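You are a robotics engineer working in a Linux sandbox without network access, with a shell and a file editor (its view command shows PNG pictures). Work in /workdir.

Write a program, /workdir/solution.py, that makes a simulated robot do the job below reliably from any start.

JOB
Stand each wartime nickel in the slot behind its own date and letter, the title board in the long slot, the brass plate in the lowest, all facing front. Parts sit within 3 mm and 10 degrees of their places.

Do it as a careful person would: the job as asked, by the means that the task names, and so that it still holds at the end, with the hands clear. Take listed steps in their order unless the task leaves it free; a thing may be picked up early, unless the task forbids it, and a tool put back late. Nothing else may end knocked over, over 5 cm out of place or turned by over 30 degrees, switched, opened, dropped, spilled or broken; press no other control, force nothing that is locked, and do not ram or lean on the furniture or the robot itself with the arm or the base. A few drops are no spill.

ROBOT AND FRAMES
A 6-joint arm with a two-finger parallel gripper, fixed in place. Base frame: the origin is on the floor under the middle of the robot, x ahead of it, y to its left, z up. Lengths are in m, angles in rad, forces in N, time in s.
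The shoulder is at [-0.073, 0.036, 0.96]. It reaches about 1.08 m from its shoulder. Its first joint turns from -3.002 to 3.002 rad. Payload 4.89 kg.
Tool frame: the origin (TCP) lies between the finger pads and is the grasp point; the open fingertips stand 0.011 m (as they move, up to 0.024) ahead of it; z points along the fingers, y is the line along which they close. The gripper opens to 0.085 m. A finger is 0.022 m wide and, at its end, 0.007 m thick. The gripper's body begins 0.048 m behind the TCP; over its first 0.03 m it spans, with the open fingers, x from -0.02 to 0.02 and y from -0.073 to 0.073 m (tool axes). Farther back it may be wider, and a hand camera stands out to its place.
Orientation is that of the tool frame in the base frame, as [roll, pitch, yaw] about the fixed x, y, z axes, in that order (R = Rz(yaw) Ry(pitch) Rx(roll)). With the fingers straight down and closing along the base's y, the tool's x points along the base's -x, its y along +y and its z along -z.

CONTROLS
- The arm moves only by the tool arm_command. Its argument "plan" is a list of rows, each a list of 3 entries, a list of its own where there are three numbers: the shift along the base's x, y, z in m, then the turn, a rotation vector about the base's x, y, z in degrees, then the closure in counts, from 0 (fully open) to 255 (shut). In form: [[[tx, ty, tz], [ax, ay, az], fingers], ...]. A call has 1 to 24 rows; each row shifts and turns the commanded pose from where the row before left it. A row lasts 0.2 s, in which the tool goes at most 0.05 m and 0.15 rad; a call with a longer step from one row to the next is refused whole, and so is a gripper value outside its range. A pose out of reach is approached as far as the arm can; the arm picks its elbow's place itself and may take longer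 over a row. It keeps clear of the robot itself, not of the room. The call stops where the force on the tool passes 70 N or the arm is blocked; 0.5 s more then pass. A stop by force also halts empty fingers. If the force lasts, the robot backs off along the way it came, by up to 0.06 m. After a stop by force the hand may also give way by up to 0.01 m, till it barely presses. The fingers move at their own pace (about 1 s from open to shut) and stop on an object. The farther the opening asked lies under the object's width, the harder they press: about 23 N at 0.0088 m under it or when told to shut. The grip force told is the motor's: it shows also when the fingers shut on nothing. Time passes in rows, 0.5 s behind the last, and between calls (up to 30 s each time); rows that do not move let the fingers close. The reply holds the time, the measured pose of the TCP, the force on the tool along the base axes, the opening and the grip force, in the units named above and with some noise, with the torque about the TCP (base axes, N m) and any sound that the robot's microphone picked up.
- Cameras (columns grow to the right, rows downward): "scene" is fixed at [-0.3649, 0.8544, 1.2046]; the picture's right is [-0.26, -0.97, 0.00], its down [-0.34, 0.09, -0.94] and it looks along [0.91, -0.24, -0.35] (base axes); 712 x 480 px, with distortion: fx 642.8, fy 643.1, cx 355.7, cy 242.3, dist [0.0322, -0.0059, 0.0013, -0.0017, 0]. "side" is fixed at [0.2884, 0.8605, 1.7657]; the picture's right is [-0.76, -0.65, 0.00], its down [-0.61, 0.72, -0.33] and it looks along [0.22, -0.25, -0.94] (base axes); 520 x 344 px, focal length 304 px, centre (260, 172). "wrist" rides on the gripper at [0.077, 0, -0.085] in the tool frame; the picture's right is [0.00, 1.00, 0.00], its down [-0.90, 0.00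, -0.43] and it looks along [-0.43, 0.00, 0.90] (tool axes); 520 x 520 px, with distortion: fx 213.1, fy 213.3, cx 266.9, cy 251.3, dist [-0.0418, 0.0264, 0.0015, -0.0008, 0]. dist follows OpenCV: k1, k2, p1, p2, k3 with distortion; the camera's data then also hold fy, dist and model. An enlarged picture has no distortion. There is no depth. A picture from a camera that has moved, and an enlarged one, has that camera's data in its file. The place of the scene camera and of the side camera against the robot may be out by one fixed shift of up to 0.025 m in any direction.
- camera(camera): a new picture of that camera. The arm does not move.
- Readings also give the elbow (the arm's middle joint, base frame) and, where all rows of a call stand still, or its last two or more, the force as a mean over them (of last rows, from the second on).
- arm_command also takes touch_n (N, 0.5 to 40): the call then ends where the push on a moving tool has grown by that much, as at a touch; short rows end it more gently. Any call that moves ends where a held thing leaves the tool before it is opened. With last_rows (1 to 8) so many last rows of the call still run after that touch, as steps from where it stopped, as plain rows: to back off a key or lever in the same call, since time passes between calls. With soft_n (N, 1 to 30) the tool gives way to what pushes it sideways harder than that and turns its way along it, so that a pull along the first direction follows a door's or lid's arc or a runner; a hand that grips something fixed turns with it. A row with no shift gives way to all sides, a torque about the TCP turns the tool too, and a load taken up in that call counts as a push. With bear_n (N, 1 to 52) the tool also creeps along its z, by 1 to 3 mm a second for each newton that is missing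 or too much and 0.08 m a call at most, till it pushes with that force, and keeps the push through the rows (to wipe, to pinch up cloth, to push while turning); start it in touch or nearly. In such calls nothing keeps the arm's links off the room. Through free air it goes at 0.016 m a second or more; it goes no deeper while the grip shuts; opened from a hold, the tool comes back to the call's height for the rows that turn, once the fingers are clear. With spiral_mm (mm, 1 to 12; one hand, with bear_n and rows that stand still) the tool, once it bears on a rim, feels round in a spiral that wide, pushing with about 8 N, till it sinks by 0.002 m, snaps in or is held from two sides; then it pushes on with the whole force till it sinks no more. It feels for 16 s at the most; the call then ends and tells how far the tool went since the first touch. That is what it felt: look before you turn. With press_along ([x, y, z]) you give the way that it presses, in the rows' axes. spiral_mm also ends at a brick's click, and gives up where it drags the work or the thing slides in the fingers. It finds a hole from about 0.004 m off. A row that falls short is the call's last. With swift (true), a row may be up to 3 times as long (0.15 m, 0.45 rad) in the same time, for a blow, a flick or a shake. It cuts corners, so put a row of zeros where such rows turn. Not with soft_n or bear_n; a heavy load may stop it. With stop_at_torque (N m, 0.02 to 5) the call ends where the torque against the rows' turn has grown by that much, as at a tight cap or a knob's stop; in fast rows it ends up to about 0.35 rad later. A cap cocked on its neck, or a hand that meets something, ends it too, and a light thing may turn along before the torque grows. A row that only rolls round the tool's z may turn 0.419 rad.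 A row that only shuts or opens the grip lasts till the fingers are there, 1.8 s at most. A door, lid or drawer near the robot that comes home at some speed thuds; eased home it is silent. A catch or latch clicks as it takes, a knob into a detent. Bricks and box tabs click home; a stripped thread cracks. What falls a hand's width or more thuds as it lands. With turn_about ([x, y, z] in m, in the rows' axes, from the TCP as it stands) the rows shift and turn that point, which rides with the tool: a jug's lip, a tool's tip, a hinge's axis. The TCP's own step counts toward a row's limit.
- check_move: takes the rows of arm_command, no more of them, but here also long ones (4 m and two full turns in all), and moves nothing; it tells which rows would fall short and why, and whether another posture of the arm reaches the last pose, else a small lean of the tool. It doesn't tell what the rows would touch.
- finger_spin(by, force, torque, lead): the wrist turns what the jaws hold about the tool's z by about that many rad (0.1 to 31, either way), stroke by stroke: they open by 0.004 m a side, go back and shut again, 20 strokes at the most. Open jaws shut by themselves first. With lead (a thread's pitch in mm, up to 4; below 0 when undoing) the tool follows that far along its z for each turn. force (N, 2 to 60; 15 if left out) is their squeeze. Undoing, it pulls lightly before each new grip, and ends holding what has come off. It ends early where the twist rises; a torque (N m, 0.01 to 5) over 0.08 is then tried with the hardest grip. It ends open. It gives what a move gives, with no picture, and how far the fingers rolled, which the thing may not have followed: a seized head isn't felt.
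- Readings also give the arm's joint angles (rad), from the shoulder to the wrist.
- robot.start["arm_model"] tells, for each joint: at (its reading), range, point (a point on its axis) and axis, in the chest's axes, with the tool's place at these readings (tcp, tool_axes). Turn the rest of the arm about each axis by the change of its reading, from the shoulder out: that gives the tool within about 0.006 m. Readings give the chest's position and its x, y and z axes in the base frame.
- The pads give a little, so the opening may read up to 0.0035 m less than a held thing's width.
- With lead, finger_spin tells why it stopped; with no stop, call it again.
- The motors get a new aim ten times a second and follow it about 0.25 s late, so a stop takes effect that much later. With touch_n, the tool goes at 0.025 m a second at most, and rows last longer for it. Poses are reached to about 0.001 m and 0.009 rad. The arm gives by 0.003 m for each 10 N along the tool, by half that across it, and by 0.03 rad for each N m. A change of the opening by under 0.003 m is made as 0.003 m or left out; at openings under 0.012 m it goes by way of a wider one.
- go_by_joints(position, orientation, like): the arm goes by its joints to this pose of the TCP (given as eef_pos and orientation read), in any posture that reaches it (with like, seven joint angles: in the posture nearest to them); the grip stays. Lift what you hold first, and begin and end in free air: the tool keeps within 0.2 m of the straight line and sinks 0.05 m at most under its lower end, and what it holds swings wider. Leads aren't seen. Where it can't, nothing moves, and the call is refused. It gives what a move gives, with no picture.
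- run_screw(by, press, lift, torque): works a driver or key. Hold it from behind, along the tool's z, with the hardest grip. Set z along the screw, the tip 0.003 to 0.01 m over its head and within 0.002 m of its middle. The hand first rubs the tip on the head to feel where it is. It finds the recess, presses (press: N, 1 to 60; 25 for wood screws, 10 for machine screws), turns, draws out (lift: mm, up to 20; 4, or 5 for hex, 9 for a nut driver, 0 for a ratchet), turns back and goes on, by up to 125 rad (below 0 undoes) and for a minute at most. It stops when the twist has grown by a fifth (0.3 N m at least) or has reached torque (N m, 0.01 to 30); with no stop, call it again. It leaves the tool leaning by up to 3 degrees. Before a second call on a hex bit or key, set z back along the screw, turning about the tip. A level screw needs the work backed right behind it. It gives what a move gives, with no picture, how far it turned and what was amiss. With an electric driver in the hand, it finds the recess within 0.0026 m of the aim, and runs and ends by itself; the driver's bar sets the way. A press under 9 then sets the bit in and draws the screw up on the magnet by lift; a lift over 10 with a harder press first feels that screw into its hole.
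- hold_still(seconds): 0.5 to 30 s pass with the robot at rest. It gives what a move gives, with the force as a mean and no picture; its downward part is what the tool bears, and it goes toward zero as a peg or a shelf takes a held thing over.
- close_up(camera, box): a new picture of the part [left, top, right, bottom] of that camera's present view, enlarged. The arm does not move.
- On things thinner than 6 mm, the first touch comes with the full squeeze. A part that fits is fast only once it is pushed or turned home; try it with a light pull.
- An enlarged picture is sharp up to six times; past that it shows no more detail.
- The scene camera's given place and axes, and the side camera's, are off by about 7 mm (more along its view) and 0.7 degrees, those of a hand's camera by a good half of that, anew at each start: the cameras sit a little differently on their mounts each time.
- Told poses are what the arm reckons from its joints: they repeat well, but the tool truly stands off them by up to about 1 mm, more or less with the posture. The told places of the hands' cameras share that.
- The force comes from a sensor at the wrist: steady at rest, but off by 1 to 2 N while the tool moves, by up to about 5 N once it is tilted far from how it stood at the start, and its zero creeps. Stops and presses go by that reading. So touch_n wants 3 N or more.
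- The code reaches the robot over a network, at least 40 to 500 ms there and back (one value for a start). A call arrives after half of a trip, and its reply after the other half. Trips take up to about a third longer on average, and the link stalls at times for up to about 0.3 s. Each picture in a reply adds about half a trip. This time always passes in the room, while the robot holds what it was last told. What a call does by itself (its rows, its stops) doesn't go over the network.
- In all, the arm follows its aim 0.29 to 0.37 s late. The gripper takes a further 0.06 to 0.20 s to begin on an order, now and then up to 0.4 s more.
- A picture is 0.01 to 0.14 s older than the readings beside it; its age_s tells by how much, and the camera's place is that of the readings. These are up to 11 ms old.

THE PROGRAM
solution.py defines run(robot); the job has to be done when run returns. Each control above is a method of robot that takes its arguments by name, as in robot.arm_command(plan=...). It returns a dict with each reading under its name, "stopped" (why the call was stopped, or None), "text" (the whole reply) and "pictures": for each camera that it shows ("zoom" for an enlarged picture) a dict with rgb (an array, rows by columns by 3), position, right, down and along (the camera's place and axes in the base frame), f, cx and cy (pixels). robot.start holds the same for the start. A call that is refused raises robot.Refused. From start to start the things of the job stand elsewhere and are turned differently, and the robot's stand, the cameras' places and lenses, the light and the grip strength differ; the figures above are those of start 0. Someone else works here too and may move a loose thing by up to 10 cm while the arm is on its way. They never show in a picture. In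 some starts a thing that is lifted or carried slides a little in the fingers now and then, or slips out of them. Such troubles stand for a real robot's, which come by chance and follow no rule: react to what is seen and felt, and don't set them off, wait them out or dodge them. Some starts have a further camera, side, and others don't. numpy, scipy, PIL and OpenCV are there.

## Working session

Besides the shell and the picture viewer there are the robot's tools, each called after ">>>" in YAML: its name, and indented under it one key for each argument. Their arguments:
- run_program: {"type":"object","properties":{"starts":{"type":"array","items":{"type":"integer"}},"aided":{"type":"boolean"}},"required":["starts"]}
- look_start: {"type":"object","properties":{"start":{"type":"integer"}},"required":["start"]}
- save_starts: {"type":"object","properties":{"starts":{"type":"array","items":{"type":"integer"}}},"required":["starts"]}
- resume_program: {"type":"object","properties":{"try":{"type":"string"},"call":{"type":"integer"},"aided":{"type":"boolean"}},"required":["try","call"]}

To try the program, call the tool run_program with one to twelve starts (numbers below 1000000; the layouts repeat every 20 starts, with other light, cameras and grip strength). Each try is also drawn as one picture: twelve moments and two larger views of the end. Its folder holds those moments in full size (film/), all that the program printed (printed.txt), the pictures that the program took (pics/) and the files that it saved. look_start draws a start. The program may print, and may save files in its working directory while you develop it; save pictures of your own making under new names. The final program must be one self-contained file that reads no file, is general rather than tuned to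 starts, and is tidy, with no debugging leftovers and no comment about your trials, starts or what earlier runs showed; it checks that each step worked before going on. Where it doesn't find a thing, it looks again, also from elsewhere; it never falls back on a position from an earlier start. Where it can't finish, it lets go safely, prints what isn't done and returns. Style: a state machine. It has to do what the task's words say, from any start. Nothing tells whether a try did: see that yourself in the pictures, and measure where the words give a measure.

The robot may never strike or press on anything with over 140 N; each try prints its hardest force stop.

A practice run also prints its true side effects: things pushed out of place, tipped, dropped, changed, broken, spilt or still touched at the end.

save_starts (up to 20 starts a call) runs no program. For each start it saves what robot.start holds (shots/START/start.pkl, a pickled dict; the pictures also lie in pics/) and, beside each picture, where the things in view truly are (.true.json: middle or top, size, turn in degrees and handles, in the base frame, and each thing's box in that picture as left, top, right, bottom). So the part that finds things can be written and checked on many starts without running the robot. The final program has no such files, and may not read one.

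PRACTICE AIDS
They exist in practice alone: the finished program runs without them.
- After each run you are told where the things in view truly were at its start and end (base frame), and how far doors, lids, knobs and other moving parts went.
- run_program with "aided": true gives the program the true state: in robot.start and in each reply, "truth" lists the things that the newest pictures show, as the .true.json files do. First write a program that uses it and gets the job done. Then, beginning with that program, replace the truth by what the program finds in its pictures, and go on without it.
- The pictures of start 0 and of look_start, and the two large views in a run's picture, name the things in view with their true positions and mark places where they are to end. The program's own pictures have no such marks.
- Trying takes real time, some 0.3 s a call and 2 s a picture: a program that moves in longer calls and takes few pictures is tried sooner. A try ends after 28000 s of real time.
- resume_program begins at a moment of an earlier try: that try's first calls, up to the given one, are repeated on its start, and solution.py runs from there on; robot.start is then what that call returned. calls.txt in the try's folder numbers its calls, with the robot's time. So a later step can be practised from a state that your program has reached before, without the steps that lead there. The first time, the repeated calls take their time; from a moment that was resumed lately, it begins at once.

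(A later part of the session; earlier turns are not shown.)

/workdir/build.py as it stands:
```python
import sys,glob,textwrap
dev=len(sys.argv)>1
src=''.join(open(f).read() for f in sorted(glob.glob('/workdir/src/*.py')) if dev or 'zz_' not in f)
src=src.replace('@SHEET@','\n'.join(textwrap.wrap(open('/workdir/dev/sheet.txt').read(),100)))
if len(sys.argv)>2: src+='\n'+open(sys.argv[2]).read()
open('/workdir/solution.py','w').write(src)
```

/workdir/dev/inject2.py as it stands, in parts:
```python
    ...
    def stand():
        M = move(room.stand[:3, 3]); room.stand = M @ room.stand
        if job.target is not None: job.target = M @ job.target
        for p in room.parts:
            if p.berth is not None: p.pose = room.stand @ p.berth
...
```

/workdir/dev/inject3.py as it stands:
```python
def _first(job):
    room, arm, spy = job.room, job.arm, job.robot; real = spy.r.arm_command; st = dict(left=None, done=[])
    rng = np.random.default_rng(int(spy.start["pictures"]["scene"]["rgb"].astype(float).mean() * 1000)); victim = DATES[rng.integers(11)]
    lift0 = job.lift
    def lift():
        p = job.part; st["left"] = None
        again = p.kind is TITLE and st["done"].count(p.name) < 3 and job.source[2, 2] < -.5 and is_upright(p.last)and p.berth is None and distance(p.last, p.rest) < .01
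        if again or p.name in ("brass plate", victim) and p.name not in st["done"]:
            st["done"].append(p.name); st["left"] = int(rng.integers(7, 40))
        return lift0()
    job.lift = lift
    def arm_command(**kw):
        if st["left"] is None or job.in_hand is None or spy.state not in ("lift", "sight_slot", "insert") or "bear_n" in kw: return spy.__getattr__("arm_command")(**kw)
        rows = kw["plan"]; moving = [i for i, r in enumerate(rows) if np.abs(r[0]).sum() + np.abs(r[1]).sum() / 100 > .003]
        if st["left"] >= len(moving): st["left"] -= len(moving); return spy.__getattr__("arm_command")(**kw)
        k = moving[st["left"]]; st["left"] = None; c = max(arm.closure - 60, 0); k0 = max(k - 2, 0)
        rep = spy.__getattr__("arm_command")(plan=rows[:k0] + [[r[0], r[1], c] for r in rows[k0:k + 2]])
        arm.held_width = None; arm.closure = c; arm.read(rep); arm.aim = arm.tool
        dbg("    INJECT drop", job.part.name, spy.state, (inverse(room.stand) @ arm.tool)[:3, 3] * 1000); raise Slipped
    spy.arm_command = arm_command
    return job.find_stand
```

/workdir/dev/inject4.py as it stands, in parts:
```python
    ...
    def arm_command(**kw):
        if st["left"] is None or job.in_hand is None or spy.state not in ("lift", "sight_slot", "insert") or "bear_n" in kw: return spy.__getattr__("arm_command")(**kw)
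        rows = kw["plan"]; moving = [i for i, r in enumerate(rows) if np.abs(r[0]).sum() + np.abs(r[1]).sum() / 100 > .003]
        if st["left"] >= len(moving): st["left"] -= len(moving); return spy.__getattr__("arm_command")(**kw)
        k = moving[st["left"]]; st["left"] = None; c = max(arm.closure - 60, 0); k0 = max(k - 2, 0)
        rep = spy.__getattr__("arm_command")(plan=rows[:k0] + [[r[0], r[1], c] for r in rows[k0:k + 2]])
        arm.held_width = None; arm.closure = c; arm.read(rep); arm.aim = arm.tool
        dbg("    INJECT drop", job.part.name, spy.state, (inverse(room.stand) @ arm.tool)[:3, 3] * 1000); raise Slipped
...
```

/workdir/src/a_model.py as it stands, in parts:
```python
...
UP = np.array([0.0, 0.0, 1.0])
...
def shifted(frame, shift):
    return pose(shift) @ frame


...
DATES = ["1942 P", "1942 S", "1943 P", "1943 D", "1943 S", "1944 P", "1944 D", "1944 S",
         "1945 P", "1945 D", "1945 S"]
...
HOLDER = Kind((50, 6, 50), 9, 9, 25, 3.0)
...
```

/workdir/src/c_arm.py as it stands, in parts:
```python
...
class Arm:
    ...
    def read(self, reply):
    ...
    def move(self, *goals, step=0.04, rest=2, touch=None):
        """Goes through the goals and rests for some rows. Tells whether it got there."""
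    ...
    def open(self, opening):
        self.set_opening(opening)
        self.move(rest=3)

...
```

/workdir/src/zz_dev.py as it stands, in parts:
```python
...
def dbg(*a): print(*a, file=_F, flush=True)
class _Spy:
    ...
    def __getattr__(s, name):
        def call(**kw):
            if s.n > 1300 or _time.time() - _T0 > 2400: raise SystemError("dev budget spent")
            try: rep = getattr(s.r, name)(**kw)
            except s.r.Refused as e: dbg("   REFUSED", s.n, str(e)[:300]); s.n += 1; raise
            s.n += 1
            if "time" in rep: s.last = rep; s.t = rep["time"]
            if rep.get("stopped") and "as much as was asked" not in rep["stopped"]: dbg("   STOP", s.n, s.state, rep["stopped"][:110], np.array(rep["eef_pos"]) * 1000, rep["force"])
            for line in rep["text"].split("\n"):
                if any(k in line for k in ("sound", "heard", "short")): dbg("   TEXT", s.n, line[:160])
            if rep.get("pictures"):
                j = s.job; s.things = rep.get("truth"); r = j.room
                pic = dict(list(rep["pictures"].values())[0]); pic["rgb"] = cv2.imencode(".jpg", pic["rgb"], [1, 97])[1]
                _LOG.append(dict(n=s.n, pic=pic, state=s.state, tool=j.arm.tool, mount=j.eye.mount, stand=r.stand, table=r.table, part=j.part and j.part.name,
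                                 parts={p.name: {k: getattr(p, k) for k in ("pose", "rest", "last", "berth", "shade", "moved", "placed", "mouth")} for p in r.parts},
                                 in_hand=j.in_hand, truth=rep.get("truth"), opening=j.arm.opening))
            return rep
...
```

```bash
cd /workdir; cat > dev/heights.py <<'E'
def _first(job):
    room, arm, spy = job.room, job.arm, job.robot; st = dict(k=0)
    rng = np.random.default_rng(int(spy.start["pictures"]["scene"]["rgb"].astype(float).mean() * 1000)); st["k"] = int(rng.integers(2))
    def holders():
        T = spy.r.camera(camera="scene")["truth"]
        return [np.array(t["centre"]) for t in T if "holder" in t["name"]]
    def choose():
        todo = [p for p in room.parts if p.kind is HOLDER and not p.moved and p.pose is not None and p.attempts < 1]
        if not todo: return None
        job.part = todo[rng.integers(len(todo))]
        return job.take
    job.choose = choose; job.sight_part = choose
    def sight_slot():
        p = job.part; st["k"] += 1; z = (0.83, 0.905)[st["k"] % 2]
        F = arm.aim @ job.in_hand
        arm.move(shifted(arm.aim, UP * (z + .025 - F[2, 3])))
        before = holders(); F = arm.aim @ job.in_hand
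        e = (room.stand[:3, 3] - F[:3, 3]) * [1, 1, 0]; far = np.linalg.norm(e); e /= far
        n = int(rng.integers(1, max(2, min(5, (far - .2) / .04 + 1)))); c0 = arm.closure; c = c0 - 60
        rows = [[list(e * .04), [0, 0, 0], c0 if i < n - 2 else c] for i in range(n)] + [[[0, 0, 0], [0, 0, 0], c]] * 5
        arm.held_width = None; arm.closure = c; job.in_hand = None
        arm.read(spy.arm_command(plan=rows)); arm.aim = arm.tool
        arm.move(shifted(arm.aim, UP * (1.05 - arm.aim[2, 3])))
        after = holders(); at = F[:3, 3] + e * .04 * n
        new = [a for a in after if min(np.linalg.norm(a - b) for b in before) > .008]
        dbg("DROP", z, n, len(before), len(after), [(int(np.linalg.norm((a - at)[:2]) * 1000), int(a[2] * 1000)) for a in new])
        p.last = None
        return choose
    job.sight_slot = sight_slot
    return job.find_stand
E
python3 build.py dev dev/heights.py
```

```text
(no output)
```

>>> run_program:
  starts: [0,1,2,4,5,7]
  aided: true

```text
start 0: the program crashed; ended at 305 s after 170 calls; force stops 0; side effects: none; picture: runs/030_start0/film.png
truly, at the start (base frame, m): stepped coin stand middle [0.515, 0.667, 0.795], turned -49.0 degrees; wartime nickel holder middle [0.675, 0.543, 0.793], turned -43.0 degrees; wartime nickel holder middle [0.271, 0.825, 0.793], turned -44.0 degrees; wartime nickel holder middle [0.688, 0.44, 0.793], turned -43.0 degrees; wartime nickel holder middle [0.26, 0.928, 0.793], turned -44.0 degrees; wartime nickel holder middle [0.374, 0.816, 0.793], turned -44.0 degrees; wartime nickel holder middle [0.733, 0.488, 0.793], turned -43.0 degrees; wartime nickel holder middle [0.214, 0.881, 0.793], turned -44.0 degrees; wartime nickel holder middle [0.63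, 0.495, 0.793], turned -43.0 degrees; wartime nickel holder middle [0.746, 0.385, 0.793], turned -43.0 degrees; wartime nickel holder middle [0.328, 0.769, 0.793], turned -44.0 degrees; wartime nickel holder middle [0.317, 0.872, 0.793], turned -44.0 degrees; title board middle [0.782, 0.539, 0.81], turned -43.0 degrees; brass plate middle [0.366, 0.922, 0.782], turned -44.0 degrees
truly, at the end (base frame, m): stepped coin stand middle [0.515, 0.667, 0.795], turned -49.0 degrees; wartime nickel holder middle [0.671, 0.543, 0.798], turned -42.0 degrees; wartime nickel holder middle [0.286, 0.819, 0.802], turned -46.0 degrees; wartime nickel holder middle [0.688, 0.44, 0.793], turned -44.0 degrees; wartime nickel holder middle [0.218, 1.039, 0.763], turned 116.0 degrees; wartime nickel holder middle [0.352, 0.792, 0.776], turned -45.0 degrees; wartime nickel holder middle [0.789, 0.438, 0.793], turned -103.0 degrees; wartime nickel holder middle [0.095, 0.988, 0.785], turned -49.0 degrees; wartime nickel holder middle [0.599, 0.45, 0.768], turned -125.0 degrees; wartime nickel holder middle [0.69, 0.459, 0.793], turned -48.0 degrees; wartime nickel holder middle [0.339, 0.762, 0.802], turned -47.0 degrees; wartime nickel holder middle [0.318, 0.862, 0.802], turned -46.0 degrees; title board middle [0.781, 0.539, 0.81], turned -44.0 degrees; brass plate middle [0.366, 0.921, 0.782], turned -45.0 degrees; second nickel board middle [0.735, 0.489, 0.774], turned -44.0 degrees; nickel middle [1.004, 0.453, 0.765], turned -45.0 degrees
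Traceback (most recent call last):
  File "solution.py", line 2004, in run
    if name not in ("lift", "release", "choose") or state.__name__ not in ("sight_slot", "verify", "sight_part"):
                                                    ^^^^^^^^^^^^^^
AttributeError: 'NoneType' object has no attribute '__name__'. Did you mean: '__ne__'?

start 1: the program crashed; ended at 317 s after 166 calls; force stops 0; side effects: wns on the floor; picture: runs/030_start1/film.png
truly, at the start (base frame, m): stepped coin stand middle [0.541, 0.603, 0.795], turned -50.0 degrees; wartime nickel holder middle [0.682, 0.411, 0.793], turned -47.0 degrees; wartime nickel holder middle [0.277, 0.751, 0.793], turned -33.0 degrees; wartime nickel holder middle [0.688, 0.308, 0.793], turned -47.0 degrees; wartime nickel holder middle [0.245, 0.85, 0.793], turned -33.0 degrees; wartime nickel holder middle [0.38, 0.763, 0.793], turned -33.0 degrees; wartime nickel holder middle [0.737, 0.353, 0.793], turned -47.0 degrees; wartime nickel holder middle [0.209, 0.794, 0.793], turned -33.0 degrees; wartime nickel holder middle [0.634, 0.366, 0.793], turned -47.0 degrees; wartime nickel holder middle [0.743, 0.249, 0.793], turned -47.0 degrees; wartime nickel holder middle [0.344, 0.708, 0.793], turned -33.0 degrees; wartime nickel holder middle [0.312, 0.806, 0.793], turned -33.0 degrees; title board middle [0.788, 0.4, 0.81], turned -47.0 degrees; brass plate middle [0.35, 0.865, 0.782], turned -33.0 degrees
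truly, at the end (base frame, m): stepped coin stand middle [0.541, 0.603, 0.795], turned -50.0 degrees; wartime nickel holder middle [0.677, 0.393, 0.778], turned -137.0 degrees; wartime nickel holder middle [-0.246, 0.101, 0.003], turned 5.0 degrees; wartime nickel holder middle [0.665, 0.355, 0.793], turned -47.0 degrees; wartime nickel holder middle [0.323, 0.766, 0.78], turned 0.0 degrees; wartime nickel holder middle [0.414, 0.723, 0.774], turned -5.0 degrees; wartime nickel holder middle [0.745, 0.352, 0.78], turned -115.0 degrees; wartime nickel holder middle [0.234, 0.779, 0.802], turned -33.0 degrees; wartime nickel holder middle [0.629, 0.372, 0.798], turned -47.0 degrees; wartime nickel holder middle [0.77, 0.287, 0.771], turned 2.0 degrees; wartime nickel holder middle [0.37, 0.695, 0.802], turned -33.0 degrees; wartime nickel holder middle [0.246, 0.881, 0.777], turned -123.0 degrees; title board middle [0.788, 0.4, 0.81], turned -47.0 degrees; brass plate middle [0.35, 0.865, 0.782], turned -33.0 degrees; first nickel board middle [0.313, 0.808, 0.768], turned -33.0 degrees; nickel middle [0.587, 0.96, 0.763], turned 30.0 degrees
Traceback (most recent call last):
  File "solution.py", line 2004, in run
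    if name not in ("lift", "release", "choose") or state.__name__ not in ("sight_slot", "verify", "sight_part"):
                                                    ^^^^^^^^^^^^^^
AttributeError: 'NoneType' object has no attribute '__name__'. Did you mean: '__ne__'?

start 2: the program crashed; ended at 329 s after 190 calls; force stops 0; side effects: none; picture: runs/030_start2/film.png
truly, at the start (base frame, m): stepped coin stand middle [0.535, 0.632, 0.795], turned -42.0 degrees; wartime nickel holder middle [0.722, 0.465, 0.793], turned -37.0 degrees; wartime nickel holder middle [0.31, 0.8, 0.793], turned -39.0 degrees; wartime nickel holder middle [0.746, 0.364, 0.793], turned -37.0 degrees; wartime nickel holder middle [0.29, 0.902, 0.793], turned -39.0 degrees; wartime nickel holder middle [0.414, 0.8, 0.793], turned -39.0 degrees; wartime nickel holder middle [0.786, 0.417, 0.793], turned -37.0 degrees; wartime nickel holder middle [0.249, 0.851, 0.793], turned -39.0 degrees; wartime nickel holder middle [0.682, 0.412, 0.793], turned -37.0 degrees; wartime nickel holder middle [0.81, 0.316, 0.793], turned -37.0 degrees; wartime nickel holder middle [0.372, 0.749, 0.793], turned -39.0 degrees; wartime nickel holder middle [0.352, 0.851, 0.793], turned -39.0 degrees; title board middle [0.828, 0.473, 0.81], turned -37.0 degrees; brass plate middle [0.397, 0.905, 0.782], turned -39.0 degrees; first nickel board middle [0.354, 0.852, 0.768], turned -39.0 degrees
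truly, at the end (base frame, m): stepped coin stand middle [0.535, 0.632, 0.795], turned -42.0 degrees; wartime nickel holder middle [0.648, 0.502, 0.763], turned -141.0 degrees; wartime nickel holder middle [0.253, 0.77, 0.763], turned -128.0 degrees; wartime nickel holder middle [0.766, 0.357, 0.78], turned -28.0 degrees; wartime nickel holder middle [0.305, 0.859, 0.778], turned -65.0 degrees; wartime nickel holder middle [0.415, 0.8, 0.793], turned -39.0 degrees; wartime nickel holder middle [0.798, 0.408, 0.799], turned -37.0 degrees; wartime nickel holder middle [0.248, 0.851, 0.793], turned -39.0 degrees; wartime nickel holder middle [0.69, 0.45, 0.776], turned -37.0 degrees; wartime nickel holder middle [0.805, 0.33, 0.805], turned -28.0 degrees; wartime nickel holder middle [0.325, 0.718, 0.768], turned 65.0 degrees; wartime nickel holder middle [0.374, 0.865, 0.777], turned -39.0 degrees; title board middle [0.828, 0.473, 0.81], turned -37.0 degrees; brass plate middle [0.397, 0.905, 0.782], turned -39.0 degrees; first nickel board middle [0.354, 0.853, 0.768], turned -39.0 degrees; nickel middle [0.623, 0.995, 0.763], turned 30.0 degrees
Traceback (most recent call last):
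  File "solution.py", line 2004, in run
    if name not in ("lift", "release", "choose") or state.__name__ not in ("sight_slot", "verify", "sight_part"):
                                                    ^^^^^^^^^^^^^^
AttributeError: 'NoneType' object has no attribute '__name__'. Did you mean: '__ne__'?

start 4: the program crashed; ended at 343 s after 177 calls; force stops 0; side effects: none; picture: runs/030_start4/film.png
truly, at the start (base frame, m): stepped coin stand middle [0.487, 0.62, 0.795], turned -52.0 degrees; wartime nickel holder middle [0.654, 0.463, 0.793], turned -42.0 degrees; wartime nickel holder middle [0.237, 0.825, 0.793], turned -51.0 degrees; wartime nickel holder middle [0.669, 0.361, 0.793], turned -42.0 degrees; wartime nickel holder middle [0.238, 0.929, 0.793], turned -51.0 degrees; wartime nickel holder middle [0.339, 0.805, 0.793], turned -51.0 degrees; wartime nickel holder middle [0.713, 0.41, 0.793], turned -42.0 degrees; wartime nickel holder middle [0.187, 0.887, 0.793], turned -51.0 degrees; wartime nickel holder middle [0.609, 0.414, 0.793], turned -42.0 degrees; wartime nickel holder middle [0.728, 0.307, 0.793], turned -42.0 degrees; wartime nickel holder middle [0.288, 0.763, 0.793], turned -51.0 degrees; wartime nickel holder middle [0.289, 0.867, 0.793], turned -51.0 degrees; title board middle [0.76, 0.462, 0.81], turned -42.0 degrees; brass plate middle [0.343, 0.911, 0.782], turned -51.0 degrees
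truly, at the end (base frame, m): stepped coin stand middle [0.487, 0.62, 0.795], turned -52.0 degrees; wartime nickel holder middle [0.687, 0.47, 0.777], turned -56.0 degrees; wartime nickel holder middle [0.397, 0.671, 0.815], turned 129.0 degrees; wartime nickel holder middle [0.637, 0.432, 0.776], turned -132.0 degrees; wartime nickel holder middle [0.205, 0.911, 0.776], turned -141.0 degrees; wartime nickel holder middle [0.34, 0.804, 0.793], turned -51.0 degrees; wartime nickel holder middle [0.714, 0.409, 0.793], turned -41.0 degrees; wartime nickel holder middle [0.293, 0.822, 0.777], turned -32.0 degrees; wartime nickel holder middle [0.797, 0.256, 0.763], turned -45.0 degrees; wartime nickel holder middle [0.731, 0.355, 0.776], turned -12.0 degrees; wartime nickel holder middle [0.199, 0.753, 0.763], turned -152.0 degrees; wartime nickel holder middle [0.292, 0.864, 0.8], turned -48.0 degrees; title board middle [0.76, 0.462, 0.81], turned -42.0 degrees; brass plate middle [0.342, 0.911, 0.782], turned -51.0 degrees; first nickel board middle [0.29, 0.868, 0.768], turned -51.0 degrees; nickel middle [0.551, 0.996, 0.763], turned 30.0 degrees
Traceback (most recent call last):
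  File "solution.py", line 2004, in run
    if name not in ("lift", "release", "choose") or state.__name__ not in ("sight_slot", "verify", "sight_part"):
                                                    ^^^^^^^^^^^^^^
AttributeError: 'NoneType' object has no attribute '__name__'. Did you mean: '__ne__'?

start 5: the program crashed; ended at 363 s after 179 calls; force stops 0; side effects: wnp on the floor; picture: runs/030_start5/film.png
truly, at the start (base frame, m): stepped coin stand middle [0.441, 0.602, 0.795], turned -46.0 degrees; wartime nickel holder middle [0.639, 0.436, 0.793], turned -56.0 degrees; wartime nickel holder middle [0.216, 0.764, 0.793], turned -44.0 degrees; wartime nickel holder middle [0.629, 0.333, 0.793], turned -56.0 degrees; wartime nickel holder middle [0.205, 0.867, 0.793], turned -44.0 degrees; wartime nickel holder middle [0.319, 0.755, 0.793], turned -44.0 degrees; wartime nickel holder middle [0.684, 0.37, 0.793], turned -56.0 degrees; wartime nickel holder middle [0.158, 0.819, 0.793], turned -44.0 degrees; wartime nickel holder middle [0.584, 0.399, 0.793], turned -56.0 degrees; wartime nickel holder middle [0.675, 0.267, 0.793], turned -56.0 degrees; wartime nickel holder middle [0.273, 0.708, 0.793], turned -44.0 degrees; wartime nickel holder middle [0.262, 0.811, 0.793], turned -44.0 degrees; title board middle [0.742, 0.41, 0.81], turned -56.0 degrees; brass plate middle [0.311, 0.861, 0.782], turned -44.0 degrees; first nickel board middle [0.263, 0.812, 0.768], turned -44.0 degrees
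truly, at the end (base frame, m): stepped coin stand middle [0.441, 0.602, 0.795], turned -46.0 degrees; wartime nickel holder middle [0.64, 0.436, 0.793], turned -56.0 degrees; wartime nickel holder middle [0.16, 0.748, 0.768], turned -132.0 degrees; wartime nickel holder middle [0.534, 0.374, 0.768], turned -83.0 degrees; wartime nickel holder middle [0.244, 0.817, 0.802], turned -45.0 degrees; wartime nickel holder middle [0.333, 0.737, 0.802], turned -44.0 degrees; wartime nickel holder middle [0.628, 0.434, 0.793], turned -55.0 degrees; wartime nickel holder middle [0.157, 0.819, 0.793], turned -44.0 degrees; wartime nickel holder middle [0.641, 0.381, 0.778], turned -114.0 degrees; wartime nickel holder middle [0.358, 0.227, 0.003], turned -146.0 degrees; wartime nickel holder middle [0.273, 0.701, 0.798], turned -46.0 degrees; wartime nickel holder middle [0.267, 0.808, 0.798], turned -42.0 degrees; title board middle [0.741, 0.409, 0.81], turned -56.0 degrees; brass plate middle [0.31, 0.86, 0.782], turned -44.0 degrees; first nickel board middle [0.262, 0.811, 0.768], turned -44.0 degrees; nickel middle [0.534, 0.945, 0.763], turned 25.0 degrees
truly, parts that move: scale tare button slides from 0 (shut) to 2 (open) mm: -0 at the start, -0 to -0 on the way, -0 at the end
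Traceback (most recent call last):
  File "solution.py", line 2004, in run
    if name not in ("lift", "release", "choose") or state.__name__ not in ("sight_slot", "verify", "sight_part"):
                                                    ^^^^^^^^^^^^^^
AttributeError: 'NoneType' object has no attribute '__name__'. Did you mean: '__ne__'?

start 7: the program crashed; ended at 342 s after 188 calls; force stops 0; side effects: none; picture: runs/030_start7/film.png
truly, at the start (base frame, m): stepped coin stand middle [0.478, 0.596, 0.795], turned -42.0 degrees; wartime nickel holder middle [0.615, 0.413, 0.793], turned -41.0 degrees; wartime nickel holder middle [0.213, 0.763, 0.793], turned -46.0 degrees; wartime nickel holder middle [0.632, 0.311, 0.793], turned -41.0 degrees; wartime nickel holder middle [0.204, 0.867, 0.793], turned -46.0 degrees; wartime nickel holder middle [0.316, 0.752, 0.793], turned -46.0 degrees; wartime nickel holder middle [0.675, 0.361, 0.793], turned -41.0 degrees; wartime nickel holder middle [0.157, 0.821, 0.793], turned -46.0 degrees; wartime nickel holder middle [0.572, 0.363, 0.793], turned -41.0 degrees; wartime nickel holder middle [0.693, 0.259, 0.793], turned -41.0 degrees; wartime nickel holder middle [0.269, 0.706, 0.793], turned -46.0 degrees; wartime nickel holder middle [0.26, 0.81, 0.793], turned -46.0 degrees; title board middle [0.721, 0.414, 0.81], turned -41.0 degrees; brass plate middle [0.31, 0.859, 0.782], turned -46.0 degrees
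truly, at the end (base frame, m): stepped coin stand middle [0.478, 0.596, 0.795], turned -42.0 degrees; wartime nickel holder middle [0.612, 0.46, 0.771], turned -36.0 degrees; wartime nickel holder middle [0.21, 0.765, 0.797], turned -46.0 degrees; wartime nickel holder middle [0.633, 0.311, 0.793], turned -40.0 degrees; wartime nickel holder middle [0.123, 0.948, 0.785], turned 49.0 degrees; wartime nickel holder middle [0.305, 0.763, 0.8], turned -46.0 degrees; wartime nickel holder middle [0.671, 0.359, 0.798], turned -39.0 degrees; wartime nickel holder middle [0.071, 0.909, 0.785], turned 134.0 degrees; wartime nickel holder middle [0.559, 0.404, 0.793], turned -43.0 degrees; wartime nickel holder middle [0.695, 0.259, 0.793], turned -40.0 degrees; wartime nickel holder middle [0.253, 0.66, 0.769], turned -46.0 degrees; wartime nickel holder middle [0.246, 0.823, 0.801], turned -46.0 degrees; title board middle [0.72, 0.413, 0.81], turned -40.0 degrees; brass plate middle [0.31, 0.858, 0.782], turned -46.0 degrees; second nickel board middle [0.676, 0.361, 0.774], turned -40.0 degrees; nickel middle [0.933, 0.382, 0.765], turned -45.0 degrees
Traceback (most recent call last):
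  File "solution.py", line 2004, in run
    if name not in ("lift", "release", "choose") or state.__name__ not in ("sight_slot", "verify", "sight_part"):
                                                    ^^^^^^^^^^^^^^
AttributeError: 'NoneType' object has no attribute '__name__'. Did you mean: '__ne__'?
```

```bash
cd /workdir; python3 build.py; for z in 0.83 0.905; do echo "== $z"; grep -H "^DROP $z " runs/030_start*/dev.txt | sed 's/runs.030_start//; s/.dev.txt:DROP [0-9.]*//' | tr '\n' ';' | tr -d ','; echo; done; grep -H "left the tool" runs/030*/dev.txt | cut -c1-60
```

```text
== 0.83
0 2 11 11 [(154 793)];0 2 11 11 [(62 802)];0 1 11 11 [(24 802)];0 1 11 11 [(155 763)];0 1 11 11 [(37 798)];1 1 11 11 [(32 798)];1 3 11 11 [(66 793)];1 1 11 11 [(45 780)];1 1 11 11 [(54 778)];1 2 11 11 [(50 802)];1 2 11 11 [(850 3)];2 2 11 11 [(96 780)];2 1 11 11 [(80 768)];2 1 11 11 [(56 799)];2 1 11 11 [(40 793)];2 1 11 11 [(89 763)];2 1 11 11 [(46 777)];4 2 11 11 [(79 793)];4 3 11 11 [(88 776)];4 1 11 11 [(65 777)];4 1 11 11 [(40 776)];4 1 11 11 [(121 763)];4 1 11 11 [(35 800)];5 4 11 11 [(280 3)];5 1 11 11 [(34 798)];5 1 11 11 [(86 768)];5 1 11 11 [(95 780)];5 3 11 11 [(56 802)];7 1 11 11 [(28 771)];7 2 11 11 [(92 799)];7 2 11 11 [(82 797)];7 1 11 11 [(162 785)];7 1 11 11 [(38 798)];
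== 0.905
0 1 11 11 [(33 802)];0 4 11 11 [(68 793)];0 1 11 11 [(49 776)];0 1 11 11 [(79 768)];0 2 11 11 [(242 785)];1 3 11 11 [(17 780)];1 2 11 11 [(72 771)];1 1 11 11 [(140 777)];1 1 11 11 [(10 802)];1 1 11 11 [(13 774)];2 1 11 11 [(25 805)];2 2 11 11 [(44 778)];2 1 11 11 [(44 763)];2 2 11 11 [(81 793)];2 1 11 11 [(30 776)];4 1 11 11 [(61 776)];4 3 11 11 [(102 815)];4 4 11 11 [(48 777)];4 1 11 11 [(282 763)];5 3 11 11 [(60 768)];5 1 11 11 [(34 798)];5 3 11 11 [(44 793)];5 2 11 11 [(80 793)];5 1 11 11 [(17 802)];7 2 11 11 [(78 793)];7 1 11 11 [(55 769)];7 1 11 11 [(6 793)];7 3 11 11 [(233 785) (41 798)];7 1 11 11 [(54 800) (139 801)];7 2 11 11 [(77 793)];
runs/030_start4/dev.txt:   STOP 69 sight_slot stopped in row
```

```bash
cd /workdir
python3 - <<'E'
s=open('dev/inject3.py').read()
s=s.replace("victim = DATES[rng.integers(11)]","victims = [DATES[k] for k in rng.permutation(11)[:4]]")
i=s.index("        again ="); j=s.index("            st[\"done\"].append")
s=s[:i]+"        if p.name in victims and p.name not in st[\"done\"]:\n"+s[j:]
s=s.replace("rng.integers(7, 40)","rng.integers(7, 30)")
open('dev/inject5.py','w').write(s)
E
sed -i 's/s.n > 1300 or _time.time() - _T0 > 2400/s.n > 1700 or _time.time() - _T0 > 3600/; s/or state.__name__ not in/or not state or state.__name__ not in/' src/zz_dev.py; python3 build.py dev dev/inject5.py
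```

```text
(no output)
```

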